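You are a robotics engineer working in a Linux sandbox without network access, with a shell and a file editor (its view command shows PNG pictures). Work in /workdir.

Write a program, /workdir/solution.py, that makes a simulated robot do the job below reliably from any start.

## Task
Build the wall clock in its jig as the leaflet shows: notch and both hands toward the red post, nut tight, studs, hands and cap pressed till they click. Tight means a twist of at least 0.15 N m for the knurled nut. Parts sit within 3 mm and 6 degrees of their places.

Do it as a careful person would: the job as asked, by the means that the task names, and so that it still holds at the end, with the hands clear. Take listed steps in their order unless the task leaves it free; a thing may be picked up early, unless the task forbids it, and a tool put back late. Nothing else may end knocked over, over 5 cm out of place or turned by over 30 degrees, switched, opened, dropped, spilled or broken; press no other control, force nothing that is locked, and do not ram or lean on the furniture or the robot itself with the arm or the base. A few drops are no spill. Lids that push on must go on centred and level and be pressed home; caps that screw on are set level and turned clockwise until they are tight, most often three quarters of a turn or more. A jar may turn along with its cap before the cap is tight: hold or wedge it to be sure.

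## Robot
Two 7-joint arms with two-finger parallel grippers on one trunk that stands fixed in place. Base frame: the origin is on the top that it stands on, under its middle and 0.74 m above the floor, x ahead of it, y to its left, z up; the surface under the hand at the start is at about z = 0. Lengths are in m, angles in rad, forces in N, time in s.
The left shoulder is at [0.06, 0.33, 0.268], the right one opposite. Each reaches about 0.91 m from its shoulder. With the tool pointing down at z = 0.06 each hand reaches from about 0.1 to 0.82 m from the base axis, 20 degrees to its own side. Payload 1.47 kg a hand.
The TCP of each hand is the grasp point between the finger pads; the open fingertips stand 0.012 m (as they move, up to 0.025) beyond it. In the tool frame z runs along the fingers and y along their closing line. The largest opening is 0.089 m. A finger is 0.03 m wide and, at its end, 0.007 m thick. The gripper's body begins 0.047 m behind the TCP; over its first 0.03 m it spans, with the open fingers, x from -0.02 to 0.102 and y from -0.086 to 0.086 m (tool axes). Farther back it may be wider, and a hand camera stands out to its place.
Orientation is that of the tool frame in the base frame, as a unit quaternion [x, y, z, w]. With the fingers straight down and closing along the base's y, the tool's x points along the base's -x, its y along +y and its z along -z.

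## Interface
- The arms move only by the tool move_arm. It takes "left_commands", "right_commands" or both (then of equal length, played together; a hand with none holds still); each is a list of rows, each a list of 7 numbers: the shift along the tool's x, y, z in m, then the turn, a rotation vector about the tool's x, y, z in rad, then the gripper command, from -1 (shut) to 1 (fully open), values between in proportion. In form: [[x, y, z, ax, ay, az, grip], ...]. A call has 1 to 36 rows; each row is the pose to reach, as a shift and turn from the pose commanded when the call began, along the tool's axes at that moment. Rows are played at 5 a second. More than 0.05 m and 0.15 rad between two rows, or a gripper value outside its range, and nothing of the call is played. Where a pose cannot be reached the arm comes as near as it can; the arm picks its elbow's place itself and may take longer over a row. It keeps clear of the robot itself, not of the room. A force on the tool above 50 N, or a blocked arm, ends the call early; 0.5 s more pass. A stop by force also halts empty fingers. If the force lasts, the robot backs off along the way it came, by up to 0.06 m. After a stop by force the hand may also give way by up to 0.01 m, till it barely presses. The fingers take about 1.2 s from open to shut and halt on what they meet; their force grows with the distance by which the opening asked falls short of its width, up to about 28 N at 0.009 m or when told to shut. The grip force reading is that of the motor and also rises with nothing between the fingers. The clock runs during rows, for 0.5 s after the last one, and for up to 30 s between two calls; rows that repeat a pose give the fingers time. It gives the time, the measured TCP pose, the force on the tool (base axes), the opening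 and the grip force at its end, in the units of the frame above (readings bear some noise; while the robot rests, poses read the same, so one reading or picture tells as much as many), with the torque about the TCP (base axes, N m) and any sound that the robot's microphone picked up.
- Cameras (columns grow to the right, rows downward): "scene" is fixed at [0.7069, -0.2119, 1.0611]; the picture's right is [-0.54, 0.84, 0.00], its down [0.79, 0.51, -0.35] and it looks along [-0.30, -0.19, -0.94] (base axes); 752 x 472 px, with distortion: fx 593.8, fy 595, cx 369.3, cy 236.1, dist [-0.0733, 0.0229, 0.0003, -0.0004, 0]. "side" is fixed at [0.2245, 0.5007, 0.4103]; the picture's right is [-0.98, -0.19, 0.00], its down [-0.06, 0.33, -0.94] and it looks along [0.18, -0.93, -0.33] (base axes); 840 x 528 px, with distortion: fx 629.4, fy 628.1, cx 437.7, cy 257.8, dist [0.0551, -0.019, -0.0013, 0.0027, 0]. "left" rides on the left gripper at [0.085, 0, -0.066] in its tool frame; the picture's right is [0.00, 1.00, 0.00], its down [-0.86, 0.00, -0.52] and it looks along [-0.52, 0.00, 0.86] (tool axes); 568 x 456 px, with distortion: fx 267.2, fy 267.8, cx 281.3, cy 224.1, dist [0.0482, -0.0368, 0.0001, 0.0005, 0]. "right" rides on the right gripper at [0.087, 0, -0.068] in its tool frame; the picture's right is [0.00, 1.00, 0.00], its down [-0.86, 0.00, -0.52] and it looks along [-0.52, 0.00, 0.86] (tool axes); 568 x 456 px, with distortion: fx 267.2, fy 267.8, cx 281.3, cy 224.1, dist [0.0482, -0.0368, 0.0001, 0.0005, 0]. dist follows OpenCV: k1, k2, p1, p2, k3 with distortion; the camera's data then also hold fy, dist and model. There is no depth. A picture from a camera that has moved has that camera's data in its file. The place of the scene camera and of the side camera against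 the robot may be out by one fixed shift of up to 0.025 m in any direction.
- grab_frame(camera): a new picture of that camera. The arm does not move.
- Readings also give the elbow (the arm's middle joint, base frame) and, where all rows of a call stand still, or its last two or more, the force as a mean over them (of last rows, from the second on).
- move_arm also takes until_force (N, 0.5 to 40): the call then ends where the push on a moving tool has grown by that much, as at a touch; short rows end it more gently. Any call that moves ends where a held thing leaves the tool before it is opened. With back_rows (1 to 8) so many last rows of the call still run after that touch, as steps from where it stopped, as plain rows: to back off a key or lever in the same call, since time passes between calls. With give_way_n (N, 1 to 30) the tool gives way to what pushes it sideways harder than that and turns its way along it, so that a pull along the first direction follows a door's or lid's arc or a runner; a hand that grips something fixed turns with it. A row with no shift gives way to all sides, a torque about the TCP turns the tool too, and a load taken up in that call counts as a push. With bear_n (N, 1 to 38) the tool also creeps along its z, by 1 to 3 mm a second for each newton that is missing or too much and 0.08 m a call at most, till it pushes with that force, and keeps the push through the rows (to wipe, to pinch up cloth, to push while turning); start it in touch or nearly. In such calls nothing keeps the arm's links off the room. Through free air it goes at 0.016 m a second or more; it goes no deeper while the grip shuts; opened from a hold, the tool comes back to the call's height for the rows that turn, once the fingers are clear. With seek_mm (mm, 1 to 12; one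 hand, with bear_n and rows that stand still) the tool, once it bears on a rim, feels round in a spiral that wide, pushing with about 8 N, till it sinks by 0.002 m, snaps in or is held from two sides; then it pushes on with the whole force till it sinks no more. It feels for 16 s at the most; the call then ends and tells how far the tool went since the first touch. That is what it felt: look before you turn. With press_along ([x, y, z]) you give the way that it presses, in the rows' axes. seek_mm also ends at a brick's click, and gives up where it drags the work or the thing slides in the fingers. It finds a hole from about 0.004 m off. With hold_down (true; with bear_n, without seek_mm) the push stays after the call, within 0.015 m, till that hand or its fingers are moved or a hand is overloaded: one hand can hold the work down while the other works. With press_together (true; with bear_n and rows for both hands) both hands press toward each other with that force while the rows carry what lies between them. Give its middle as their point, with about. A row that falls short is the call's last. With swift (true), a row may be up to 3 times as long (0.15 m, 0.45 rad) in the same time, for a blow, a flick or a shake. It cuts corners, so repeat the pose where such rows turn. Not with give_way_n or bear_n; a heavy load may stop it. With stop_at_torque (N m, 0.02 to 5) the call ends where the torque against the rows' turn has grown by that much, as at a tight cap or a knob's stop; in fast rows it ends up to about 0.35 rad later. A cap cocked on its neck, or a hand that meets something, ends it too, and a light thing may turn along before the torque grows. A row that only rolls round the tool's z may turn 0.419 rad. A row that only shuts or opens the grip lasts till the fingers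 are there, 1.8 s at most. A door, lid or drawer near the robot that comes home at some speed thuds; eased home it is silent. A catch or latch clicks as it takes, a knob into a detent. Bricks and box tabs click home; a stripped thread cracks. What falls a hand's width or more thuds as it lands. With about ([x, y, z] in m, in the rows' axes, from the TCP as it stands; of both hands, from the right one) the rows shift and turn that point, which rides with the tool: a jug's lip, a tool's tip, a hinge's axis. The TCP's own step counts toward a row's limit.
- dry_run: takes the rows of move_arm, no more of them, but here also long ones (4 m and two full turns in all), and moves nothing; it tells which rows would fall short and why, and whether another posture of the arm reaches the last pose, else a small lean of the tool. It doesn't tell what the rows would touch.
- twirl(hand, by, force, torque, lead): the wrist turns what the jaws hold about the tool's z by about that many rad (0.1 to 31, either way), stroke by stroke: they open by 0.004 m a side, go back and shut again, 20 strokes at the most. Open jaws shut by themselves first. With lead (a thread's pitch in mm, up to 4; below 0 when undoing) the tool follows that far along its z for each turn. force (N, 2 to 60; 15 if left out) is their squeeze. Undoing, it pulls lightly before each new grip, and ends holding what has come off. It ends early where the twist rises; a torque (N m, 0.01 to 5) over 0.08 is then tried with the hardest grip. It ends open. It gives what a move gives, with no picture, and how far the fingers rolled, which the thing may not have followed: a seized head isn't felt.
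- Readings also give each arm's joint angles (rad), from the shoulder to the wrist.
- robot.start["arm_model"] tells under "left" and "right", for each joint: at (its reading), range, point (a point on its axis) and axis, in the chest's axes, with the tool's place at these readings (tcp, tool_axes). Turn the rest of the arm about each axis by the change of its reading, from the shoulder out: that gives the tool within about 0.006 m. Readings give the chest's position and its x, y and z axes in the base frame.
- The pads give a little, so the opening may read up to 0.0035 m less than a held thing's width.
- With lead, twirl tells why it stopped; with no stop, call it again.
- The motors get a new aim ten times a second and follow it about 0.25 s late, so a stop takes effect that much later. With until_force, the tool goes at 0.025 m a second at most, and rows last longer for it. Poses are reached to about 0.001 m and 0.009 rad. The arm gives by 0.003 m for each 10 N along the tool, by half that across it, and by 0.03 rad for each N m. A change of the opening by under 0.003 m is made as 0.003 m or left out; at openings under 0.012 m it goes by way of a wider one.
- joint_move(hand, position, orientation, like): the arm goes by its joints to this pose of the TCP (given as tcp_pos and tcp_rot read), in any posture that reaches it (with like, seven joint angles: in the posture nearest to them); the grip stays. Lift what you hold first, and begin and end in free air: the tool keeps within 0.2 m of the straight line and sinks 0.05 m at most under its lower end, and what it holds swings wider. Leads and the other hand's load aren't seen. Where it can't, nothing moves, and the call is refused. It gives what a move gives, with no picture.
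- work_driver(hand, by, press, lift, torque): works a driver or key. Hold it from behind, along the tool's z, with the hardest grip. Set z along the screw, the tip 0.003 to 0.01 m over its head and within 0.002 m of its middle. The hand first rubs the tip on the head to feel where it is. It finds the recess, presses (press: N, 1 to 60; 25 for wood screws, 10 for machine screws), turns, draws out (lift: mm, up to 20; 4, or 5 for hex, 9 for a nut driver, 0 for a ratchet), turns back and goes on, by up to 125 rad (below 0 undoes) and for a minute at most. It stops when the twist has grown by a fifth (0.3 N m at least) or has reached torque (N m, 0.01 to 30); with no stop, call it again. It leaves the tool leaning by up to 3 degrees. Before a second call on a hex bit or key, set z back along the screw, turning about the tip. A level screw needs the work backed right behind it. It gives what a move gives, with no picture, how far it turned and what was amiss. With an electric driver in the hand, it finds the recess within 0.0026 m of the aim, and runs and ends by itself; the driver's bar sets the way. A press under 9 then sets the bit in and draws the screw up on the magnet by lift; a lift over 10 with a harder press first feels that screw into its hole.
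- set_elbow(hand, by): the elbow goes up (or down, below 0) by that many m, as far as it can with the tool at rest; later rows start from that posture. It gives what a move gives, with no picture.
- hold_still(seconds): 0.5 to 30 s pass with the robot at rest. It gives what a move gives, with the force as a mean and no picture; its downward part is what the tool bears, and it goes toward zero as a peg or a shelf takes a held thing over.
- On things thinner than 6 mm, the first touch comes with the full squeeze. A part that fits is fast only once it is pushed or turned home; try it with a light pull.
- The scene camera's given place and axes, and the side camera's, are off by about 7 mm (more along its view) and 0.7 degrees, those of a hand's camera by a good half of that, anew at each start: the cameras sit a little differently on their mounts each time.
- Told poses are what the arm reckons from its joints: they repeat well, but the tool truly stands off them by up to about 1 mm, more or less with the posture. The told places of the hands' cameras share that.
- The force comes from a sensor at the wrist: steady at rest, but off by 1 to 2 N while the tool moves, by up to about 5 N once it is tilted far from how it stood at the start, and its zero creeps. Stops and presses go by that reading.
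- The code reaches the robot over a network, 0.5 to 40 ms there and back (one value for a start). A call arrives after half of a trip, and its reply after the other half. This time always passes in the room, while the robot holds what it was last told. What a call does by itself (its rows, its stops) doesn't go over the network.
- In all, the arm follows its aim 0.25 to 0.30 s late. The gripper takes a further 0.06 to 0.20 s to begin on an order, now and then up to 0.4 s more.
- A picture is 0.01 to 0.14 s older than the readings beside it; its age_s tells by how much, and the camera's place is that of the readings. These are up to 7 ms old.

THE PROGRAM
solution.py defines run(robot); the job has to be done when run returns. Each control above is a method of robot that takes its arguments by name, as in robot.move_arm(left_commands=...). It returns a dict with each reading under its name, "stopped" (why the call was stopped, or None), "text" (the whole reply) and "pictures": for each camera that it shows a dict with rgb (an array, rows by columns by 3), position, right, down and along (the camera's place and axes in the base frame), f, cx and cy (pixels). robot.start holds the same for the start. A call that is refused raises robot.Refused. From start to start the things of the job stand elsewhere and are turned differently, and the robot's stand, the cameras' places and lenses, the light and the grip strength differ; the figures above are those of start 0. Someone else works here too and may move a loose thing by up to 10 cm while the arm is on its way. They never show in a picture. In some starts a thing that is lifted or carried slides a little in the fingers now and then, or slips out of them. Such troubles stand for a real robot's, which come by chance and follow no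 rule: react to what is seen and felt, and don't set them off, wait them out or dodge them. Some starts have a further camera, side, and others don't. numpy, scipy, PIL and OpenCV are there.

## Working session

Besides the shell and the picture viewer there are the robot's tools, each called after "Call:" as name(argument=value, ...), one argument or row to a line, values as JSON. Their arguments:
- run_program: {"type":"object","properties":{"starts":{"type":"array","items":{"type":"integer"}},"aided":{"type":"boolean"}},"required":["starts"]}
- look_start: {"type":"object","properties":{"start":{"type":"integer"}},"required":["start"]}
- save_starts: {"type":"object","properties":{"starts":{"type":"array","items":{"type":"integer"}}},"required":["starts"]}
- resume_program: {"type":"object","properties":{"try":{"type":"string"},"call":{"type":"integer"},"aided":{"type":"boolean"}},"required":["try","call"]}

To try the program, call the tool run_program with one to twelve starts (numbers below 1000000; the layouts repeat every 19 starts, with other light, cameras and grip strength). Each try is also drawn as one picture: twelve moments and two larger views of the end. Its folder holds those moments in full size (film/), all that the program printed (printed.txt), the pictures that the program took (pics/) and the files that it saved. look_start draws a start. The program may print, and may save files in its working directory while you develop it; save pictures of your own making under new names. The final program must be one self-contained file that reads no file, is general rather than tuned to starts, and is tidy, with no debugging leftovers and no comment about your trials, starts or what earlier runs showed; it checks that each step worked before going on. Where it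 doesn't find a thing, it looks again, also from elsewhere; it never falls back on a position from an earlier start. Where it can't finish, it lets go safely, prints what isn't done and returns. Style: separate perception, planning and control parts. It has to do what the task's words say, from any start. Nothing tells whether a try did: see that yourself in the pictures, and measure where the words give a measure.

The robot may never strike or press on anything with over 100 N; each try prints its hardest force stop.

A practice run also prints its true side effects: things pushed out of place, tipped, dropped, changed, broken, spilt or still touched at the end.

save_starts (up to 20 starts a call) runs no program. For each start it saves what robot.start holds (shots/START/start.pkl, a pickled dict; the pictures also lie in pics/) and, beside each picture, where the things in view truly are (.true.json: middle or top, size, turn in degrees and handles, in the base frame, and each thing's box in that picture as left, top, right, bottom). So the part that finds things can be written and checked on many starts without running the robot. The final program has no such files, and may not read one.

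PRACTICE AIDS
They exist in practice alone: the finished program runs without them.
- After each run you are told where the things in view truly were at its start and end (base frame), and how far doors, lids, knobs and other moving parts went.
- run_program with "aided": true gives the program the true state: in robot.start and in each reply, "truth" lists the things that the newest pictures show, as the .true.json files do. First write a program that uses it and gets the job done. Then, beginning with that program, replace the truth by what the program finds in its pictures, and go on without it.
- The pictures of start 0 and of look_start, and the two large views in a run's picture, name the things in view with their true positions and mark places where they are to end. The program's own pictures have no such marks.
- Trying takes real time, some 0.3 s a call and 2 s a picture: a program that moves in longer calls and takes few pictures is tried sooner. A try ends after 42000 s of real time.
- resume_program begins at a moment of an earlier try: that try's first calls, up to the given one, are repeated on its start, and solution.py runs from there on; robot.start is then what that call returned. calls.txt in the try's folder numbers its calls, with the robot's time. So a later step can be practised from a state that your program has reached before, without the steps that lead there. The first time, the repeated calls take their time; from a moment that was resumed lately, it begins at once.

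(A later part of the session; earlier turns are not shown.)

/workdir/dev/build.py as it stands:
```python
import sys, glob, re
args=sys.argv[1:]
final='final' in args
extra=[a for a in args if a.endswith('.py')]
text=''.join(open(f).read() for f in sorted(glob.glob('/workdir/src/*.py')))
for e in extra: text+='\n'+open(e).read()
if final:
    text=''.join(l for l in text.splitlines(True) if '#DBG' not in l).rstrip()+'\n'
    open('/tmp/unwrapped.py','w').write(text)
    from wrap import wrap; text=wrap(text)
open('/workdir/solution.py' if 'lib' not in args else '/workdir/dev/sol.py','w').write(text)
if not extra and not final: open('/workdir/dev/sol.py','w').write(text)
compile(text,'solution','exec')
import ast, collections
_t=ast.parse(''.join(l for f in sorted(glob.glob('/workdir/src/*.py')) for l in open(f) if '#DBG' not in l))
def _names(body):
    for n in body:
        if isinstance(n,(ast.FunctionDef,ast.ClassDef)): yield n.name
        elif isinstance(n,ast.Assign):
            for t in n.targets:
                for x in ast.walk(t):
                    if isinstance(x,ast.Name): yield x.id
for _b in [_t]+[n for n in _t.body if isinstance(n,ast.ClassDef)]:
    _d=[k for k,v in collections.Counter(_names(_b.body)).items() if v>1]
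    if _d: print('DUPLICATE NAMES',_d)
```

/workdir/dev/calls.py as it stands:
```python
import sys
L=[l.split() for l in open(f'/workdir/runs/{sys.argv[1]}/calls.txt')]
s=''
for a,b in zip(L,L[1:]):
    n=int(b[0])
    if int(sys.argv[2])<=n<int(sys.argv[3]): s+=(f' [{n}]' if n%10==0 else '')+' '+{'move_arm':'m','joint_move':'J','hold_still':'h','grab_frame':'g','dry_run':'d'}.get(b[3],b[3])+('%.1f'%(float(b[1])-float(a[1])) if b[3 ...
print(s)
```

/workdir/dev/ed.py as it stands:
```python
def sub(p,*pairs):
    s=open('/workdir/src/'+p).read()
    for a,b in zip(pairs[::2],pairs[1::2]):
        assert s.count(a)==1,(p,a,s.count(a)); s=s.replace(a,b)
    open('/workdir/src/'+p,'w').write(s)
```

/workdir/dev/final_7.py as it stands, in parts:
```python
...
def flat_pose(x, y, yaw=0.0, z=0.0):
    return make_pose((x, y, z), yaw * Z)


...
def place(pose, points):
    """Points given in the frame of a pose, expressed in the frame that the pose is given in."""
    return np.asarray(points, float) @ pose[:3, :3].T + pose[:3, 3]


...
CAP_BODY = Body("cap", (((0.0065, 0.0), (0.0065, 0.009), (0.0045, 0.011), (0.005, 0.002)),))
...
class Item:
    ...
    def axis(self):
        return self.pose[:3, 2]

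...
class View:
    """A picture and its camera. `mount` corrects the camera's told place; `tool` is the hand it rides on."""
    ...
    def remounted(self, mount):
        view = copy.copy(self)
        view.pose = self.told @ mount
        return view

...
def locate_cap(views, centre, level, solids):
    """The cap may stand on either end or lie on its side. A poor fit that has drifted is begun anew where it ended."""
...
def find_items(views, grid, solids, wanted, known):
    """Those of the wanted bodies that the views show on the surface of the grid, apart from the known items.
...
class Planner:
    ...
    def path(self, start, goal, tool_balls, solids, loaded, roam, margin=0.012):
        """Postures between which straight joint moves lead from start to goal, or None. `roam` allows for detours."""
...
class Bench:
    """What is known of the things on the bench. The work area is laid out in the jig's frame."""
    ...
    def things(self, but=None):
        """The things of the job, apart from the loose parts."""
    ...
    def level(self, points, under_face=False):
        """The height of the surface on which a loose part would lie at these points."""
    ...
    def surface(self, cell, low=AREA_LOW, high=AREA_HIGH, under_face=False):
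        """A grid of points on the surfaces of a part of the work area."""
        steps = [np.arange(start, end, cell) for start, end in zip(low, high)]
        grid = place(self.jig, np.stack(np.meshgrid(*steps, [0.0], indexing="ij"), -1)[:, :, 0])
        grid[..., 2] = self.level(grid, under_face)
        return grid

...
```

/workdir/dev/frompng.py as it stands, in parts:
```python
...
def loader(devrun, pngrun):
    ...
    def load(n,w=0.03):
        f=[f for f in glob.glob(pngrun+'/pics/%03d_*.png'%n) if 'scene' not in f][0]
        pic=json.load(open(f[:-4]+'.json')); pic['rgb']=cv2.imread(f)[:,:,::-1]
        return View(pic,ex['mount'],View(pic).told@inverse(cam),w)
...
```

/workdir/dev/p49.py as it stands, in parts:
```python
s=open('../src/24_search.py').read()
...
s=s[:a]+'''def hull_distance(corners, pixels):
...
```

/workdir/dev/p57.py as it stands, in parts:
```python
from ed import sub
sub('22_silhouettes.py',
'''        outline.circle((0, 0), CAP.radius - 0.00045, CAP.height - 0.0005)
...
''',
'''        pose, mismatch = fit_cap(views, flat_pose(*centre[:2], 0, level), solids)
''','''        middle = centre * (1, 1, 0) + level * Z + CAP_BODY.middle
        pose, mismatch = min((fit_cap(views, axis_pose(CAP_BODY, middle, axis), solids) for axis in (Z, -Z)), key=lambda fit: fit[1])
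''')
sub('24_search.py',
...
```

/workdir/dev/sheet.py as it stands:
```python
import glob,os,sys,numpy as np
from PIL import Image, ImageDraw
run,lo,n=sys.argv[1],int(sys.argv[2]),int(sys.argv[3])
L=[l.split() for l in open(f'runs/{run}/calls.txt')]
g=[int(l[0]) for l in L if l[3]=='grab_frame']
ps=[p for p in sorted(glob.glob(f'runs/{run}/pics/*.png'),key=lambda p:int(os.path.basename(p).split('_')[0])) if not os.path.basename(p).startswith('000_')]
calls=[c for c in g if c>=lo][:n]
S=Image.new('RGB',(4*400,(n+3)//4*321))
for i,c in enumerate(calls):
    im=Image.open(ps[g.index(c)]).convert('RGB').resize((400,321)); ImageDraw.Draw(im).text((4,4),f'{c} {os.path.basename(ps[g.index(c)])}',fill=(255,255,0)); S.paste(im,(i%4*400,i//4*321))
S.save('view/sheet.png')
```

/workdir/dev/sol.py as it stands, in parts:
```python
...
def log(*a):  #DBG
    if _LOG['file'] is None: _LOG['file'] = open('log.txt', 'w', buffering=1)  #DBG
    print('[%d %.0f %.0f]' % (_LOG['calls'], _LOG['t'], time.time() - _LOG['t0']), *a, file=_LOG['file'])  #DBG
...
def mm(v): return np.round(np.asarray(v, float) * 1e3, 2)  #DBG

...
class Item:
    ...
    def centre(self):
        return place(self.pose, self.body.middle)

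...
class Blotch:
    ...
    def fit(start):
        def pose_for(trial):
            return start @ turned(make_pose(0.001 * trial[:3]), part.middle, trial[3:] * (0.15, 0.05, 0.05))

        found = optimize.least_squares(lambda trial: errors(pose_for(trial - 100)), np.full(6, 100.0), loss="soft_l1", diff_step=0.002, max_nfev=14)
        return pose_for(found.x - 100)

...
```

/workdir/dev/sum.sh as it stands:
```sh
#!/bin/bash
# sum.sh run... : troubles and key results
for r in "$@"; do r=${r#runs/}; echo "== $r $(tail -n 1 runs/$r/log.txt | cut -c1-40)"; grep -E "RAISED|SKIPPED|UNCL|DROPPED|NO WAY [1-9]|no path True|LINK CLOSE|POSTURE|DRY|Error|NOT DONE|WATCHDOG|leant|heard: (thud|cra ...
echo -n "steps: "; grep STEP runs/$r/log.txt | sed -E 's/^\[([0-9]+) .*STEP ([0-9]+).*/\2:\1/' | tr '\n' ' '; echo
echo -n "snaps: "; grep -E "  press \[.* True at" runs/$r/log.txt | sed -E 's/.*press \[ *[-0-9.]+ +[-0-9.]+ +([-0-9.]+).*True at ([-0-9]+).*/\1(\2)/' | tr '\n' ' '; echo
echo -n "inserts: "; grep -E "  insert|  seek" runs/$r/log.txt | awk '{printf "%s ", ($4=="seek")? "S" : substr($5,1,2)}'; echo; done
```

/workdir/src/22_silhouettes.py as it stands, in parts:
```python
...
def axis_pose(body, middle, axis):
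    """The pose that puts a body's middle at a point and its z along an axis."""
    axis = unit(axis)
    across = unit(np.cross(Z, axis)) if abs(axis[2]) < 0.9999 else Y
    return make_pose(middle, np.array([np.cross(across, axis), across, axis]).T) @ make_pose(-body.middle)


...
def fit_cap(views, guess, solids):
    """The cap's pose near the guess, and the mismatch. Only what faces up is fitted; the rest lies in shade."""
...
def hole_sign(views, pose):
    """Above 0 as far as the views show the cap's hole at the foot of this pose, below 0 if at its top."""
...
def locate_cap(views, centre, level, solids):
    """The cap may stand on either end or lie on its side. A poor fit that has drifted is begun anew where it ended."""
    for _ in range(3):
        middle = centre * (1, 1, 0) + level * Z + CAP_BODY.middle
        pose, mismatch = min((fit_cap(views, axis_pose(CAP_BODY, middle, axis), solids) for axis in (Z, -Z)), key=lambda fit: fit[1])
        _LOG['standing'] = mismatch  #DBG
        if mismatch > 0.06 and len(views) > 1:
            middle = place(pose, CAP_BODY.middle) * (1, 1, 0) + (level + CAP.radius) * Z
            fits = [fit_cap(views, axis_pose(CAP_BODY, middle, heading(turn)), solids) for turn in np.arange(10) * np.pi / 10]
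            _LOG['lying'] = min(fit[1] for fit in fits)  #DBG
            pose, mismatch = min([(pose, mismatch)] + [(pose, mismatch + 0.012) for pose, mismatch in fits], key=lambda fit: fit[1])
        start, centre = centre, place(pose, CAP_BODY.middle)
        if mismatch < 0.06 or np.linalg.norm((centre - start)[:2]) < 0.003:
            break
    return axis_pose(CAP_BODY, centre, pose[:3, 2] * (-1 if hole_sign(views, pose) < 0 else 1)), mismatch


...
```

```bash
cd /workdir; cat src/60_debug.py; sed -n 1,75p src/00_head.py | cut -c1-220; cat dev/e44.py; cat src/40_control.py | sed -n 1,110p
```

```text
def _caller():  #DBG
    return next(f.name for f in traceback.extract_stack()[::-1] if f.name not in ('_caller', 'view', 'look_at', 'look_twice'))  #DBG
def _snap(rig, name):  #DBG
    a = rig.arm; r = a.grabbed; cam = next(iter(r['pictures'])); _LOG['truth'] = r.get('truth')  #DBG
    ld = rig.load  #DBG
    pickle.dump({'pic': dict(r['pictures'][cam]), 'tool': a.pose if cam == a.side else None, 'tool_': a.pose, 'w': a.opening, 'truth': r.get('truth'), 'q': a.posture, 'mount': rig.mount if cam == a.side else np.eye(4), 'jig': rig.bench.jig, 'shaft': rig.bench.shaft, 'load': ld and (ld.thing.name, ld.held)}, open('%04d_%s.pkl' % (_LOG['calls'], name), 'wb'))  #DBG
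_NAMES = {'hanger': ('steel hanger', (.021, 0, .001)), 'rubber washer': ('rubber washer', (0, 0, .0015)), 'brass washer': ('brass washer', (0, 0, .001)), 'nut': ('knurled nut', (0, 0, .0045)), 'hour hand': ('short hour hand', (.018, 0, .0035)), 'minute hand': ('long minute hand', (.028, 0, .0035)), 'cap': ('white cap', (0, 0, .0055)), 'stud': ('hour stud', (0, 0, .002)), 'face': ('poured clock face', (0, 0, -.003)), 'clock face': ('poured clock face', (0, 0, .003))}  #DBG
def _tell(rig, thing, pose):  #DBG
    name, off = _NAMES[getattr(thing, 'name', thing)]; c = place(pose, off)  #DBG
    ts = [t for t in _LOG.get('truth') or [] if t['name'] == name]  #DBG
    if not ts: return log('    TRUTH', name, 'not shown') if _LOG.get('truth') is not None else None  #DBG
    t = min(ts, key=lambda t: np.linalg.norm(t['centre'] - c)); d = np.array(t['centre']) - c  #DBG
    log('    TRUTH', name, 'minus expected: tool', mm(d @ rig.arm.pose[:3, :3]).round(1), 'jig', mm(d @ rig.bench.jig[:3, :3]).round(1), 'yaw', round(np.degrees(wrap(np.radians(t['yaw'] + 90) - yaw_of(pose)))), 'tilt', t['tilt'], round(np.degrees(np.arccos(np.clip(pose[2, 2], -1, 1)))), t['foot_top_z'])  #DBG
def _watch_over(job):  #DBG
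    def hook(a):  #DBG
        if a is not job.arm: return  #DBG
        c, r = a.kinematics.balls(a.posture, np.zeros((0, 4))); b = job.bench; s = b.room() + b.things()  #DBG
        g = np.array([x.distance(c[0]) - r for x in s]); i, j = np.unravel_index(g.argmin(), g.shape)  #DBG
        if g.min() < 0.004: log('LINK CLOSE', mm(g.min()), 'solid', i, 'ball', j, a.posture)  #DBG
    def peek(name):  #DBG
        job.arm.picture('scene' if job.rig.load and job.rig.load.thing is FACE else None); _snap(job.rig, name)  #DBG
        if job.rig.load: _tell(job.rig, job.rig.load.thing, job.rig.load_pose)  #DBG
    _LOG['hook'] = hook; _LOG['peek'] = peek  #DBG
def _save(job, number, name):  #DBG
    log('STEP', number, name)  #DBG
    names = {id(v): k for k, v in globals().items() if isinstance(v, (Part, Body)) or (isinstance(v, type) and v.__module__ == Job.__module__)}  #DBG
    names[id(job.robot)] = 'robot'  #DBG
    class P(pickle.Pickler):  #DBG
        def persistent_id(s, o): return names.get(id(o))  #DBG
    if job.arm is None: return  #DBG
    reply = job.arm.reply; job.arm.grabbed = None; job.arm.reply = {k: v for k, v in reply.items() if k != 'pictures'}  #DBG
    with open('state_%02d.pk' % number, 'wb') as f: P(f).dump((job, number, _LOG['calls']))  #DBG
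def _restore(robot, path):  #DBG
    class U(pickle.Unpickler):  #DBG
        def persistent_load(s, k): return robot if k == 'robot' else globals()[k]  #DBG
    job, _LOG['from'], _LOG['calls'] = U(open(path, 'rb')).load(); _watch_over(job); job.arm.kinematics.__dict__.pop('link_balls', None); job.arm.planner = Planner(job.arm.kinematics); job.bench.__dict__.setdefault('surprises', [])  #DBG
    job.__dict__.setdefault('due', None); job.scout.__dict__.setdefault('scene_error', None); job.__dict__.setdefault('faults', []); job.rig.__dict__.setdefault('misses', []); job.rig.__dict__.setdefault('berth', .006)  #DBG
    return job  #DBG
def run(robot):  #DBG
    _watch(6000)  #DBG
    try:  #DBG
        job = _restore(robot, RESUME) if 'RESUME' in globals() else Job(robot)  #DBG
        for shortfall in job.build(): print('Not done:', shortfall); log('NOT DONE', shortfall)  #DBG
        log('END'); job.arm.picture('scene'); _snap(job.rig, 'end')  #DBG
    except BaseException: log(traceback.format_exc()); print('EXC')  #DBG
"""Builds the wall clock in its jig with the arm that stands nearer to it.

The file has five parts: geometry and the kit's dimensions, perception, planning, control and the job itself.
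Lengths are in metres, angles in radians, forces in newtons. A pose is a 4 x 4 matrix in the base frame.
"""
import copy
import itertools
from contextlib import suppress
from dataclasses import dataclass, replace
from functools import cached_property, partial

import cv2
import numpy as np
from scipy import ndimage, optimize
from scipy.spatial.transform import Rotation
import pickle, time, traceback  #DBG
np.set_printoptions(precision=4, suppress=True, linewidth=250)  #DBG
_LOG = {'file': None, 'n': 0, 't0': time.time(), 't': 0, 'calls': 0}  #DBG
def log(*a):  #DBG
    if _LOG['file'] is None: _LOG['file'] = open('log.txt', 'w', buffering=1)  #DBG
    print('[%d %.0f %.0f]' % (_LOG['calls'], _LOG['t'], time.time() - _LOG['t0']), *a, file=_LOG['file'])  #DBG
def _watch(limit):  #DBG
    import threading, os, ctypes  #DBG
    main = threading.get_ident()  #DBG
    def bark():  #DBG
        time.sleep(limit); log('WATCHDOG'); ctypes.pythonapi.PyThreadState_SetAsyncExc(ctypes.c_ulong(main), ctypes.py_object(KeyboardInterrupt)); time.sleep(60); os._exit(3)  #DBG
    threading.Thread(target=bark, daemon=True).start()  #DBG
def mm(v): return np.round(np.asarray(v, float) * 1e3, 2)  #DBG

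# ======================================================================================================================
# Geometry
# ======================================================================================================================

X, Y, Z = np.eye(3)


class Trouble(Exception):
    """A step could not be done."""
    def __init__(self, *a): log('RAISED', *a); super().__init__(*a)  #DBG


def unit(vector):
    vector = np.asarray(vector, float)
    return vector / np.linalg.norm(vector, axis=-1, keepdims=True)


def wrap(angle): return (angle + np.pi) % (2 * np.pi) - np.pi  #DBG
def make_pose(position=(0, 0, 0), turn=None):
    """The pose with this position and this turn, given as a matrix or as a rotation vector."""
    pose = np.eye(4)
    pose[:3, 3] = position
    if turn is not None:
        turn = np.asarray(turn, float)
        pose[:3, :3] = turn if turn.ndim == 2 else cv2.Rodrigues(turn)[0]
    return pose


def flat_pose(x, y, yaw=0.0, z=0.0):
    return make_pose((x, y, z), yaw * Z)


def inverse(pose):
    return make_pose(-pose[:3, :3].T @ pose[:3, 3], pose[:3, :3].T)


def place(pose, points):
    """Points given in the frame of a pose, expressed in the frame that the pose is given in."""
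    return np.asarray(points, float) @ pose[:3, :3].T + pose[:3, 3]


def shifted(pose, shift):
    return make_pose(shift) @ pose


def turned(pose, point, turn):
_LOG['to']=1
# ======================================================================================================================
# Control
# ======================================================================================================================

class Arm:
    """Moves one arm and keeps its latest readings."""

    HARDEST_PRESS = 45

    def __init__(self, robot, side):
        self.robot, self.side = robot, side
        self.reply = robot.start
        self.kinematics = Kinematics(robot.start, side)
        self.planner = Planner(self.kinematics)
        self.aim = self.pose
        self.grip = self.grip_for(self.opening)
        self.snaps = 0  # how many have been heard
        self.lost_load = False

    @property
    def pose(self):
        return make_pose(self.reading("tcp_pos"), Rotation.from_quat(self.reading("tcp_rot")).as_matrix())

    @property
    def posture(self):
        return self.reading("joint angles")

    @property
    def opening(self):
        return float(self.reading("gripper_width"))

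    @property
    def asked_opening(self):
        return (self.grip + 1) / 2 * FULL_OPENING

    @property
    def wrench(self):
        return np.r_[self.reading("wrist_force"), self.reading("wrist_torque")]

    def reading(self, name):
        return np.array(self.reply[f"{self.side}_{name}"], float)

    @staticmethod
    def grip_for(opening):
        return float(np.clip(2 * opening / FULL_OPENING - 1, -1, 1))

    def call(self, control, aim, **arguments):
        """Runs a control and keeps track of the commanded pose, from which the next rows count."""
        _LOG['calls'] += 1  #DBG
        self.reply = getattr(self.robot, control)(**arguments)
        _LOG['t'] = self.reply['t']  #DBG
        self.snaps += "snap" in str(self.reply.get("heard"))
        self.lost_load |= "left the tool" in str(self.reply["stopped"])
        miss = np.eye(4) if aim is None else inverse(aim) @ self.pose
        off_course = np.linalg.norm(miss[:3, 3]) > 0.0016 or np.linalg.norm(turn_of(miss)) > 0.02
        self.aim = self.pose if aim is None or off_course else aim
        log('   ', control, {k: v for k, v in arguments.items() if 'commands' not in k and k not in ('position', 'orientation', 'like', 'hand')} or '', 'p', mm(self.pose[:3, 3]), 'OFF %s %.3f' % (mm(miss[:3, 3]), np.linalg.norm(turn_of(miss))) if off_course else '', 'F', self.wrench[:3], 'w', mm(self.opening), ' | '.join(l for l in self.reply['text'].split('\n') if not l.startswith(('t:', 'left_', 'right_', 'chest')) and 'joints allow' not in l))  #DBG
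        if 'hook' in _LOG: _LOG['hook'](self)  #DBG
        return self.reply

    def rows(self, poses):
        steps = inverse(self.aim) @ np.array(poses)
        return {f"{self.side}_commands": [[*map(float, step[:3, 3]), *map(float, turn_of(step)), self.grip] for step in steps]}

    def play(self, poses, **options):
        """Passes the poses, one a row."""
        return self.call("move_arm", poses[-1], **self.rows(poses), **options)

    def can_pass(self, poses):
        """Whether the robot itself expects to get through these poses from where it stands."""
        _LOG['calls'] += 1  #DBG
        text = self.robot.dry_run(**self.rows(poses))["text"]
        if "would fall short" in text: log('DRY', text[text.find('would fall'):][:200])  #DBG
        return "would fall short" not in text

    def line(self, target, stride=0.03, swing=0.12, about=(0, 0, 0)):
        """Poses that lead from the commanded pose to the target while the tool's point `about` goes straight."""
        start, end = self.aim @ make_pose(about), target @ make_pose(about)
        step = inverse(start) @ end
        shift, turn = step[:3, 3], turn_of(step)
        count = int(np.ceil(max(np.linalg.norm(shift) / stride, np.linalg.norm(turn) / swing, 1)))
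        count = max(min(count, 34), int(np.linalg.norm(shift) / 0.04) + 1, int(np.linalg.norm(turn) / 0.13) + 1)
        return [start @ make_pose(shift * share, turn * share) @ make_pose(-np.array(about))
                for share in np.arange(1, count + 1) / count]

    def move(self, target, stride=0.03, swing=0.12, about=(0, 0, 0), rest=0, **options):
        """Goes straight to the target pose and tells whether it got there."""
        poses = self.line(target, stride, swing, about)
        reply = self.play(poses + poses[-1:] * rest, **options)
        return not reply["stopped"] and np.linalg.norm(self.pose[:3, 3] - target[:3, 3]) < 0.003

    def shift(self, shift, **options):
        return self.move(shifted(self.aim, shift), **options)

    def settle(self, target, away, tolerance=0.00025, about=(0, 0, 0)):
        """Comes up to the target from `away` again and again until the tool's point `about` lands squarely on it."""
        axis, wanted = unit(away), place(target, about)
        aim = target
        for attempt in range(8):
            self.play(self.line(shifted(aim, away)) + [aim, aim])
            miss = place(self.pose, about) - wanted
            across = miss - axis * (miss @ axis)
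            if np.linalg.norm(across) < tolerance * (1 + attempt / 6) or self.lost_load:
                break
            aim = shifted(aim, -across * (0.8 if np.linalg.norm(across) > 0.0006 else 0.35))

    def touch(self, shift, force=3.0, stride=0.001):
        """Feels along the shift and tells whether it met something."""
        target = shifted(self.aim, shift)
        start = self.aim
```

```bash
cd /workdir/dev; cat > t111.py <<'EOF'
from off import *
import re, os, importlib.util, multiprocessing as mp
sp=importlib.util.spec_from_file_location('old','/workdir/dev/final_7.py'); old=importlib.util.module_from_spec(sp); import sys; sys.modules['old']=old; sp.loader.exec_module(old)
def nums(s): return [float(x) for x in re.findall(r'-?\d+\.?\d*(?:e-?\d+)?',s)]
def mk(f):
    d=pickle.load(open(f,'rb')); return View(d['pic'],d['mount'],d['tool'],d['w']),d
def one(run):
    out=[]
    L=open(run+'/log.txt').read().split('\n')
    f=[l for l in L if 'found cap' in l]
    if not f: return out
    n=nums(f[0]); call=int(n[0]); c=np.array(n[3:6])/1e3
    P=sorted(glob.glob(run+'/0*.pkl')); cn=lambda p:int(os.path.basename(p)[:4])
    later=[p for p in P if cn(p)>call and 'scene' not in p]
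    if not later: return out
    d=mk(later[0])[1]; jig=d['jig']
    vs=[mk(p)[0].remounted(d['mount']) for p in P if cn(p)<=call and ('survey' in p or 'calib' in p)][1:]
    b=Bench(jig)
    bl=[l for l in L if '] board [' in l]; m=nums(bl[0])[3:]; b.board=jig@flat_pose(m[0]/1e3,m[1]/1e3,np.radians(m[3]))
    fl=[l for l in L if '] face [' in l]; m=nums(fl[0])[3:]; b.face=jig@flat_pose(m[0]/1e3,m[1]/1e3,0,m[2]/1e3); b.stand=b.face[:2,3]
    so=b.things(); grid=b.surface(0.002)
    r=[]
    for M in (old,sys.modules['sol']):
        it=M.find_items(vs,grid,so,[M.CAP_BODY],[])
        r.append('none' if not it else f'{np.linalg.norm(it[0].centre-c)*1e3:.1f}/{it[0].axis[2]:.0f}')
    out.append(f'{os.path.basename(run)} survey {r}')
    for l in [l for l in L if 'inspect cap' in l][:1]:
        n=nums(l); k=int(n[3]); cs=[p for p in P if cn(p)<=n[0] and 'confirm' in p][-k:]; vs=[mk(p)[0] for p in cs]
        lev=float(b.level(c)); r=[]
        for M in (old,sys.modules['sol']):
            p,mis=M.locate_cap(vs,c,lev,so); r.append(f'{mm(place(p,CAP_BODY.middle)-c).round(1)} {p[2,2]:.0f} {mis:.2f}')
        out[-1]+=f'  confirm {r}'
    return out
runs=[r for r in sorted(glob.glob('/workdir/runs/0*')) if os.path.exists(r+'/log.txt') and glob.glob(r+'/*_survey.pkl') and glob.glob(r+'/*_calibrate.pkl')]
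print(len(runs))
def safe(r):
    try: return one(r)
    except Exception as e: return [f'{r} EXC {e!r}']
with mp.Pool(4) as p:
    for o in p.imap(safe,runs[-44:]):
        for l in o: print(l,flush=True)
EOF
nproc; OMP_NUM_THREADS=1 timeout 550 python3 t111.py
```

```text
2
82
065_start259 survey ['0.0/1', '0.0/1']  confirm ['[-0.1  0.5  1.3] 1 0.02', '[-0.1  0.5  1.2] 1 0.02']
065_start260 survey ['0.0/1', '0.0/1']  confirm ['[ 0.   0.3 -0.3] 1 0.16', '[ 0.2 -0.  -1. ] 1 0.12']
065_start261 survey ['0.0/1', '0.0/1']  confirm ['[-0.1 -0.6 -0.6] 1 0.09', '[-0.1 -0.6 -0.6] 1 0.09']
065_start262 survey ['0.0/1', '0.0/1']  confirm ['[-0.2  0.1  0.4] 1 0.05', '[-0.2  0.1  0.3] 1 0.05']
065_start263 survey ['0.0/1', '0.0/1']  confirm ['[-0.3 -0.1 -0.5] 1 0.04', '[-0.3 -0.1 -0.5] 1 0.04']
065_start264 survey ['0.0/1', '0.0/1']  confirm ['[-0.1 -0.6 -0.9] 1 0.03', '[-0.1 -0.6 -0.9] 1 0.04']
065_start265 survey ['0.0/1', '0.0/1']  confirm ['[ 0.3 -0.2 -0. ] 1 0.11', '[ 0.1 -0.1 -1.2] 1 0.02']
065_start266 survey ['0.0/1', '0.0/1']
065_start267 survey ['0.0/1', '0.0/1']  confirm ['[-0.1  0.1  0. ] 1 0.00', '[-0.1  0.1 -0. ] 1 0.00']
065_start268 survey ['0.0/1', '0.0/1']  confirm ['[-0.  -0.1  0.2] 1 0.04', '[-0.  -0.3 -1. ] 1 0.02']
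065_start269 survey ['0.0/1', '0.0/1']  confirm ['[-0.   0.1 -0.6] 1 0.09', '[-0.   0.1 -0.6] 1 0.09']
065_start270 survey ['0.0/1', '0.0/1']
067_start271 survey ['0.0/1', '0.0/1']  confirm ['[0.2 0.1 0.4] 1 0.00', '[0.2 0.1 0.4] 1 0.00']
067_start272 survey ['0.0/1', '0.0/1']
067_start273 survey ['0.0/1', '0.0/1']  confirm ['[ 0.3 -0.3  0.3] 1 0.11', '[ 0.3 -0.3  0.3] 1 0.12']
067_start274 survey ['0.0/1', '0.0/1']  confirm ['[-0.3  0.2  1. ] 1 0.06', '[-0.3  0.2  1. ] 1 0.06']
067_start275 survey ['0.0/1', '0.0/1']  confirm ['[ 0.6  0.2 -0.7] 1 0.13', '[ 0.6  0.2 -0.7] 1 0.13']
067_start276 survey ['0.0/1', '0.0/1']  confirm ['[ 0.   0.2 -0.4] 1 0.08', '[ 0.   0.2 -0.5] 1 0.07']
067_start277 survey ['0.0/1', '0.0/1']  confirm ['[-0.3  0.4  0.1] 1 0.07', '[-0.3  0.4  0. ] 1 0.07']
067_start278 survey ['0.0/1', '0.0/1']  confirm ['[-0.2 -1.  -0.7] 1 0.04', '[-0.3 -1.  -1.7] 1 0.01']
067_start279 survey ['0.0/1', '0.0/1']  confirm ['[-0.2 -0.2  0.1] 1 0.14', '[-0.  -0.2 -1.1] 1 0.08']
067_start280 survey ['0.0/1', '0.0/1']  confirm ['[ 0.1 -0.  -0.2] 1 0.09', '[ 0.2 -0.  -0.2] 1 0.09']
067_start281 survey ['0.0/1', '0.0/1']  confirm ['[-0.2 -0.2 -0.4] 1 0.09', '[-0.2 -0.2 -0.4] 1 0.07']
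067_start282 survey ['0.0/1', '0.1/1']  confirm ['[-0.   0.4 -0.1] 1 0.00', '[-0.   0.4 -0.1] 1 0.00']
073_start295 survey ['0.0/1', '0.0/1']  confirm ['[ 0.1  0.2 -0.1] 1 0.05', '[ 0.1  0.2 -0.2] 1 0.05']
073_start296 survey ['0.0/1', '0.0/1']  confirm ['[ 0.4 -0.  -0.7] 1 0.09', '[ 0.3 -0.3 -1.4] 1 0.06']
073_start297 survey ['0.0/1', '0.0/1']  confirm ['[0.  0.2 0.2] 1 0.00', '[0.  0.2 0.1] 1 0.01']
073_start298 survey ['0.0/1', '0.0/1']  confirm ['[-0.2 -0.5  0.6] 1 0.10', '[-0.2 -0.5  0.6] 1 0.11']
079_start299 survey ['0.0/1', '0.0/1']
079_start308 survey ['0.0/1', '0.0/1']
082_start280 survey ['0.0/1', '0.0/1']
082_start289 survey ['0.0/1', '0.0/1']
082_start295 survey ['0.0/1', '0.0/1']  confirm ['[-0.1  0.2  0. ] 1 0.08', '[-0.2  0.1 -0.9] 1 0.06']
082_start298 survey ['0.0/1', '0.0/1']  confirm ['[-0.1 -0.4  0.4] 1 0.15', '[-0.  -0.5 -0.7] 1 0.13']
082_start299 survey ['0.0/1', '0.0/1']
082_start308 survey ['0.0/1', '0.0/1']
083_start317 survey ['0.0/1', '0.0/1']  confirm ['[ 0.3 -0.3  0.5] 1 0.12', '[ 0.3 -0.3  0.4] 1 0.11']
083_start318 survey ['0.0/1', '0.0/1']  confirm ['[-0.1 -0.3 -0.1] 1 0.14', '[-0.1 -0.3 -0.1] 1 0.14']
083_start325 survey ['0.0/1', '0.0/1']  confirm ['[ 0.1 -0.2  0.7] 1 0.02', '[ 0.1 -0.2  0.7] 1 0.03']
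083_start327 survey ['0.0/1', '0.1/1']  confirm ['[-0.5 -0.1 -1. ] 1 0.07', '[-0.5 -0.1 -1. ] 1 0.09']
084_start264 survey ['0.0/1', '0.0/1']
084_start299 survey ['0.0/1', '0.0/1']
084_start308 survey ['0.0/1', '0.0/1']
```

```bash
cd /workdir/dev; cat > p58.py <<'EOF'
from ed import sub
sub('22_silhouettes.py',
'''        middle = centre * (1, 1, 0) + level * Z + CAP_BODY.middle
        pose, mismatch = min((fit_cap(views, axis_pose(CAP_BODY, middle, axis), solids) for axis in (Z, -Z)), key=lambda fit: fit[1])
''','''        pose, mismatch = fit_cap(views, flat_pose(*centre[:2], 0, level), solids)
        if hole_sign(views, pose) < 0:
            pose, mismatch = fit_cap(views, axis_pose(CAP_BODY, place(pose, CAP_BODY.middle), -Z), solids)
''')
EOF
python3 p58.py; cd ..; python3 dev/build.py lib; cd dev; python3 t109.py 2>&1 | sed 's/np.float64//g' | grep -v cue; OMP_NUM_THREADS=1 timeout 500 python3 t111.py | grep confirm | cut -c1-130 | awk 'NR%3==0'; grep -n "def setting_down" -A45 ../src/34_grasps.py
```

```text
  fit 3 [24.65 57.59 21.92] [-0.  0. -1.] 0.00470588235294116
  items [(array([24.65, 57.59, 16.42]), array([-0.,  0., -1.]))]
  fit 3 [24.36 57.34 22.34] [-0. -0. -1.] 0.01882352941176469
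  items [(array([24.36, 57.34, 16.85]), array([-0., -0., -1.]))]
  fit 3 [24.11 57.03 21.6 ] [-0. -0. -1.] 0.014117647058823532
  items [(array([24.11, 57.03, 16.1 ]), array([-0., -0., -1.]))]
[239, 243] [24.05 57.17 21.41] [-0.  0. -1.] 0.028235294117647063
[257, 261] [24.35 57.24 22.55] [-0.  0. -1.] 0.014117647058823532
[283, 286] [24.14 56.96 21.74] [-0.  0. -1.] 0.021176470588235272
065_start261 survey ['0.0/1', '0.0/1']  confirm ['[-0.1 -0.6 -0.6] 1 0.09', '[-0.1 -0.6 -0.6] 1 0.09']
065_start264 survey ['0.0/1', '0.0/1']  confirm ['[-0.1 -0.6 -0.9] 1 0.03', '[-0.1 -0.6 -0.9] 1 0.04']
065_start268 survey ['0.0/1', '0.0/1']  confirm ['[-0.  -0.1  0.2] 1 0.04', '[-0.  -0.   0.1] 1 0.03']
067_start273 survey ['0.0/1', '0.0/1']  confirm ['[ 0.3 -0.3  0.3] 1 0.11', '[ 0.3 -0.3  0.3] 1 0.12']
067_start276 survey ['0.0/1', '0.0/1']  confirm ['[ 0.   0.2 -0.4] 1 0.08', '[ 0.   0.2 -0.5] 1 0.07']
067_start279 survey ['0.0/1', '0.0/1']  confirm ['[-0.2 -0.2  0.1] 1 0.14', '[-0.2 -0.2  0. ] 1 0.14']
067_start282 survey ['0.0/1', '0.1/1']  confirm ['[-0.   0.4 -0.1] 1 0.00', '[-0.   0.4 -0.1] 1 0.00']
073_start297 survey ['0.0/1', '0.0/1']  confirm ['[0.  0.2 0.2] 1 0.00', '[0.  0.2 0.1] 1 0.01']
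082_start298 survey ['0.0/1', '0.0/1']  confirm ['[-0.1 -0.4  0.4] 1 0.15', '[-0.1 -0.4  0.4] 1 0.15']
083_start325 survey ['0.0/1', '0.0/1']  confirm ['[ 0.1 -0.2  0.7] 1 0.02', '[ 0.1 -0.2  0.7] 1 0.03']
254:def setting_down(thing, held):
255-    """The best two ways (cost, tool pose) to set a part down at the origin so that it comes to rest rightly."""
256-    options = []
257-    rolls = (-0.6, 0.6) if isinstance(thing, Part) and abs(held[1, 2]) > 0.7 else (0.0,)
258-    for lean, roll in itertools.product(np.arange(-23, 17) * 0.05, rolls):
259-        tool = make_pose(turn=roll * X) @ hand_down(np.zeros(3), 0.0, lean)
260-        tool = shifted(tool, -place(tool @ held, thing.middle))
261-        underside, tilt = thing.underside(tool @ held), np.arccos(np.clip((tool @ held)[2, 2], -1, 1))
262-        floor = min(underside, lowest_corner(tool) - 0.012 * abs(np.sin(roll)))
263-        if thing is STUD_BODY:
264-            tilt = max(abs(np.pi / 2 - tilt) - 0.45 * (abs(held[2, 2]) > 0.8), 0)
265-        elif thing not in (CAP_BODY, HOUR, MINUTE):
266-            tilt = min(tilt, np.pi - tilt)
267-        options.append((6 * tilt + 150 * (underside - floor) + (0.1 + 3 * abs(roll)) * abs(lean), shifted(tool, -floor * Z)))
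268-    return sorted(options, key=lambda option: option[0])[:2]
269-
270-
271-def righting_costs(grasps, thing, pose):
272-    """For each grasp of a part that lies at the pose, how hard it would be to set it down the right way."""
273-    return np.array([setting_down(thing, squared(inverse(grasp.tool) @ pose))[0][0] for grasp in grasps])
274-
275-
276-@dataclass
277-class Pinch:
278-    """A way to take the face by its rim: at an angle from the notch, with the tool's y up (1) or down (-1)."""
279-    angle: float
280-    side: int
281-
282-    OPENING, DEPTH, PITCH, TILT, CARRY = 0.018, 0.016, np.radians(22), np.radians(8), 0.122
283-
284-    def tool(self, face, pitch=0.0, depth=DEPTH):
285-        out, up = heading(self.angle), self.side * Z
286-        rim = out * FACE_RADIUS - FACE_THICKNESS / 2 * Z
287-        flat = make_pose(rim + out * (TIP - depth), np.array([np.cross(out, up), up, -out]).T)
288-        return face @ turned(flat, rim, pitch * np.cross(out, Z))
289-
290-    def scoop(self, face, share):
291-        """The stand is too low for a level hand, so the hand comes in pitched and tips the face up to meet it."""
292-        out = heading(self.angle)
293-        tipped = face @ turned(np.eye(4), -out * STAND_RADIUS - FACE_THICKNESS * Z, share * self.TILT * np.cross(out, Z))
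294-        return self.tool(tipped, (1 - share) * self.PITCH)
295-
296-    def chain(self, face, seat):
297-        """From before the face on its stand to behind the face on its seat."""
298-        lifted, over = (shifted(pose, (self.CARRY - pose[2, 3]) * Z) for pose in (face, seat))
299-        halfway = flat_pose(*(lifted + over)[:2, 3] / 2, yaw_of(lifted + over), self.CARRY)
```

Call:
save_starts(
  starts=[336],
)

```text
shots/336: start.pkl, pics/000_scene.true.json, pics/000_right.true.json, pics/000_left.true.json, pics/000_side.true.json
```

```bash
cd /workdir; python3 dev/calls.py 087_start344 60 125; python3 dev/sheet.py 087_start344 72 8; cp view/sheet.png view/s344.png; python3 dev/calls.py 087_start346 90 150; python3 dev/sheet.py 087_start346 100 8; cp view/sheet.png view/s346.png
```

```text
 [60] J0.9 h g J1.5 J2.0 J1.9 J2.1 J2.0 J2.0 h [70] g m5.6 J1.6 d h g m3.0 h g m1.3 [80] m1.2 m2.6 m0.8 m1.5 h m0.8 m0.9 m0.7 h m1.5 [90] h g J2.0 J1.8 J1.9 h g J6.1 h g [100] J6.0 h g J6.1 h g J4.1 J1.8 J1.8 J1.0 [110] h g J1.5 J2.0 J2.0 J1.9 J2.0 J2.0 h g [120] J2.5 J1.8 J1.9 h g
 [90] m1.9 m1.0 J2.3 J0.8 h g J1.9 h g m2.1 [100] J2.8 d h g m2.9 h g m1.2 m2.6 m0.7 [110] m1.4 h m0.7 m1.2 m0.8 J5.1 h m1.8 h g [120] J2.1 h g J0.9 h g J2.5 h g J2.0 [130] h g J2.1 h g J2.0 h g m1.8 J1.7 [140] d h g m2.9 h g g m1.2 m2.2 m1.3
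```

```bash
cd /workdir; cat > dev/e46.py <<'EOF'
_run0 = run
class _Fresh:
    def __init__(s, robot):
        s._r = robot
        s.start = pickle.load(open('/workdir/shots/336/start.pkl', 'rb'))
        s.start.update({k: v for k, v in robot.hold_still(seconds=0.5).items() if k != 'pictures'})
        s.start['pictures'] = {c: robot.grab_frame(camera=c)['pictures'][c] for c in s.start['pictures']}
    def __getattr__(s, k): return getattr(s._r, k)
def run(robot): _run0(_Fresh(robot))
EOF
python3 dev/build.py dev/e46.py
```

```text
(no output)
```

View /workdir/view/s344.png

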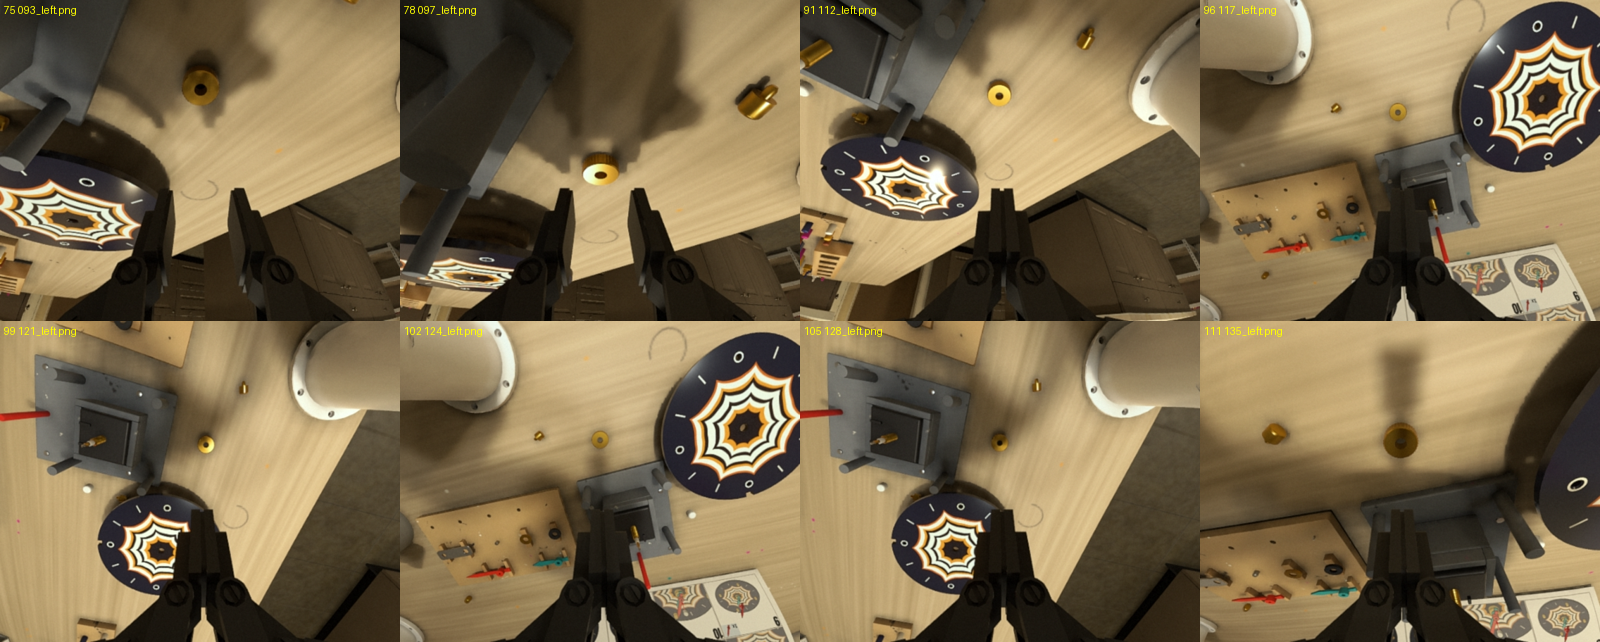

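View /workdir/view/s346.png

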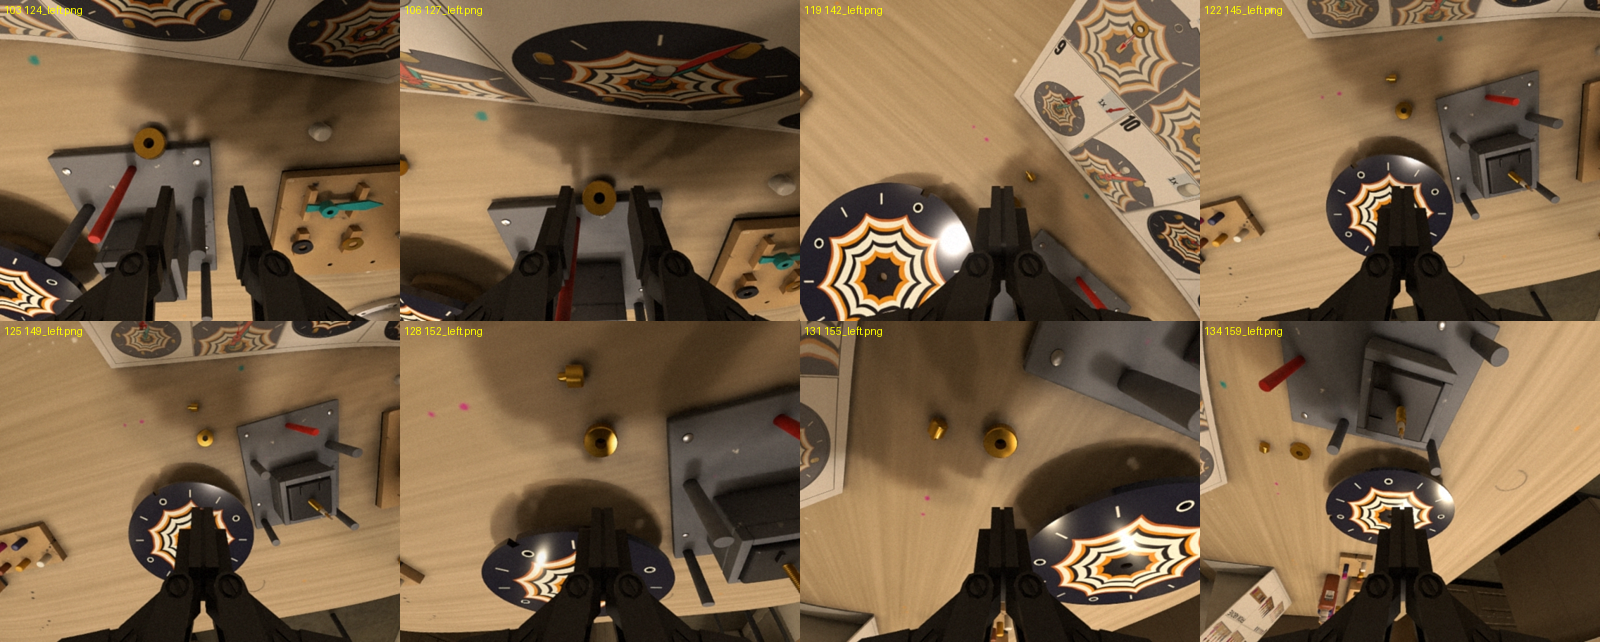

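Call:
resume_program(
  try="087_start336",
  call=251,
)

```text
start 336: the program ran to its end; ended at 1800 s after 935 calls; force stops 0; side effects: none; picture: runs/089_start336/film.png
truly, at the start (base frame, m): steel hanger middle [0.147, 0.015, 0.023], turned 129.0 degrees; rubber washer middle [0.289, 0.13, 0.024], turned -141.0 degrees; poured clock face middle [0.47, 0.443, 0.043], turned -129.0 degrees; brass washer middle [0.249, 0.097, 0.023], turned -141.0 degrees; knurled nut middle [0.4, 0.212, 0.015], turned 147.0 degrees; hour stud middle [0.297, 0.402, 0.006], turned 173.0 degrees; hour stud middle [0.261, 0.304, 0.006], turned 56.0 degrees; hour stud middle [0.375, 0.125, 0.008], turned -119.0 degrees; hour stud middle [0.106, -0.12, 0.006], turned -22.0 degrees; short hour hand middle [0.305, 0.069, 0.026], turned 129.0 degrees; long minute hand middle [0.211, -0.006, 0.026], turned 129.0 degrees; white cap middle [0.414, 0.255, 0.016], turned -124.0 degrees; leaflet middle [0.549, 0.028, 0.133], turned -132.0 degrees; clock movement middle [0.357, 0.251, 0.075], turned -135.0 degrees; parts board middle [0.215, 0.063, 0.011], turned -141.0 degrees; drying stand middle [0.47, 0.443, 0.02], turned -129.0 degrees
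truly, at the end (base frame, m): steel hanger middle [0.372, 0.235, 0.062], turned -135.0 degrees; rubber washer middle [0.357, 0.25, 0.064], turned -105.0 degrees; poured clock face middle [0.357, 0.251, 0.068], turned -135.0 degrees; brass washer middle [0.357, 0.25, 0.072], turned -105.0 degrees; knurled nut middle [0.357, 0.25, 0.078], turned 94.0 degrees; hour stud middle [0.3, 0.307, 0.074], turned 45.0 degrees; hour stud middle [0.301, 0.194, 0.074], turned 79.0 degrees; hour stud middle [0.413, 0.307, 0.074], turned 10.0 degrees; hour stud middle [0.414, 0.194, 0.074], turned 39.0 degrees; short hour hand middle [0.369, 0.239, 0.089], turned -135.0 degrees; long minute hand middle [0.376, 0.232, 0.096], turned -135.0 degrees; white cap middle [0.357, 0.25, 0.106], turned -162.0 degrees; clock movement middle [0.357, 0.25, 0.075], turned -135.0 degrees; drying stand middle [0.47, 0.443, 0.02], turned -129.0 degrees; parts board middle [0.215, 0.063, 0.011], turned -141.0 degrees; leaflet middle [0.55, 0.028, 0.133], turned -132.0 degrees
```

```bash
cd /workdir; python3 dev/build.py final; python3 dev/lint.py solution.py | grep -v WORD; cp solution.py dev/final_8.py; bash dev/sum.sh runs/089_start336 | grep -v "^steps\|^snaps\|^inserts\|POSTURE"; grep -n "cap\|RAISED\|rubber\|STEP" runs/089_start336/log.txt | cut -c1-170
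```

```text
== 089_start336 [929 1800 2169] END
879 RAISED no cap could be taken
1:[0 0 228] STEP 0 finding the jig and the parts
48:[42 429 296] found cap [414.59 274.71  15.86] [ 0.  0. -1.] 0.04042105263157896
52:[42 429 296] STEP 1 making room
65:[56 474 327] inspect cap 2 [-0.12 -0.32  0.9 ] [-0. -0. -1.] 0.007058823529411739
92:[81 511 363] STEP 2 measuring the shaft
100:[89 519 370] STEP 3 the hanger
138:[124 563 416] STEP 4 the rubber washer
145:[132 573 423] part rubber washer [0.05 0.38 1.36] -3.0957617856802847e-13 0.8376623376623377 lean 0.0 cost 6.280587161455742e-09 0.05100167471632461
160:[145 584 437] rubber 0.5517241379310345 0.03881013
165:[149 595 450]   insert rubber washer offset [-0.13  0.1 ] 0.05 stop 67.16 True
173:[157 602 458] seated rubber washer [ 0.3  -0.14 -1.12] [0. 0. 0.] 0.6984126984126984
174:[157 602 458] STEP 5 the clock face
206:[189 651 501] STEP 6 the brass washer
239:[219 691 544] STEP 7 putting the nut on
272:[250 730 577] STEP 8 tightening the nut
300:[277 924 938] STEP 9 hour stud 1
400:[365 1057 1158] STEP 10 hour stud 2
502:[458 1191 1352] STEP 11 hour stud 3
604:[548 1315 1557] STEP 12 hour stud 4
685:[617 1416 1769] STEP 13 the hour hand
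743:[665 1476 1854] STEP 14 the minute hand
798:[711 1530 1921] STEP 15 the cap
805:[720 1539 1929] inspect cap 3 [-2.65 -1.77 -0.82] [0.5316 0.847  0.    ] 0.16866666666666666
844:[760 1594 1982] inspect cap 3 [ -6.36  11.37 -13.51] [ 0.4743  0.8804 -0.    ] 0.39533333333333337
855:[771 1606 1991] found cap [564.48 281.42   6.74] [-0. -0. -1.] 0.0
861:[777 1611 1996] inspect cap 2 [-0.08 -0.09 -0.12] [ 0. -0. -1.] 0.0352941176470588
866:[783 1616 2000] inspect cap 2 [ 0.1   0.01 -0.06] [-0. -0. -1.] 0.04235294117647059
900:[817 1664 2047] inspect cap 3 [ -1.88   2.2  -18.15] [-0.9494 -0.3142  0.    ] 0.3753333333333333
911:[828 1679 2058] found cap [575.46 225.41   6.54] [0.9818 0.1899 0.    ] 0.012
922:[840 1690 2067] inspect cap 3 [-0.35  0.12 -0.03] [-0.9893 -0.1456  0.    ] 0.17866666666666667
932:[852 1702 2076] inspect cap 3 [0.01 0.29 0.07] [-0.9875 -0.1574  0.    ] 0.16533333333333333
961:[879 1741 2113] RAISED no cap could be taken
962:[879 1741 2113] TROUBLE no cap could be taken 
970:[888 1751 2120] inspect cap 2 [ 1.83  2.12 -0.12] [-0.  0.  1.] 0.09290322580645163
993:[909 1775 2139]   insert cap offset [ 0.02 -0.12] 0.15 stop 102.26 True
1016:[927 1797 2168] seated cap [0.02 1.08 1.74] [-0.  0.  0.] 0.4852941176470588
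```

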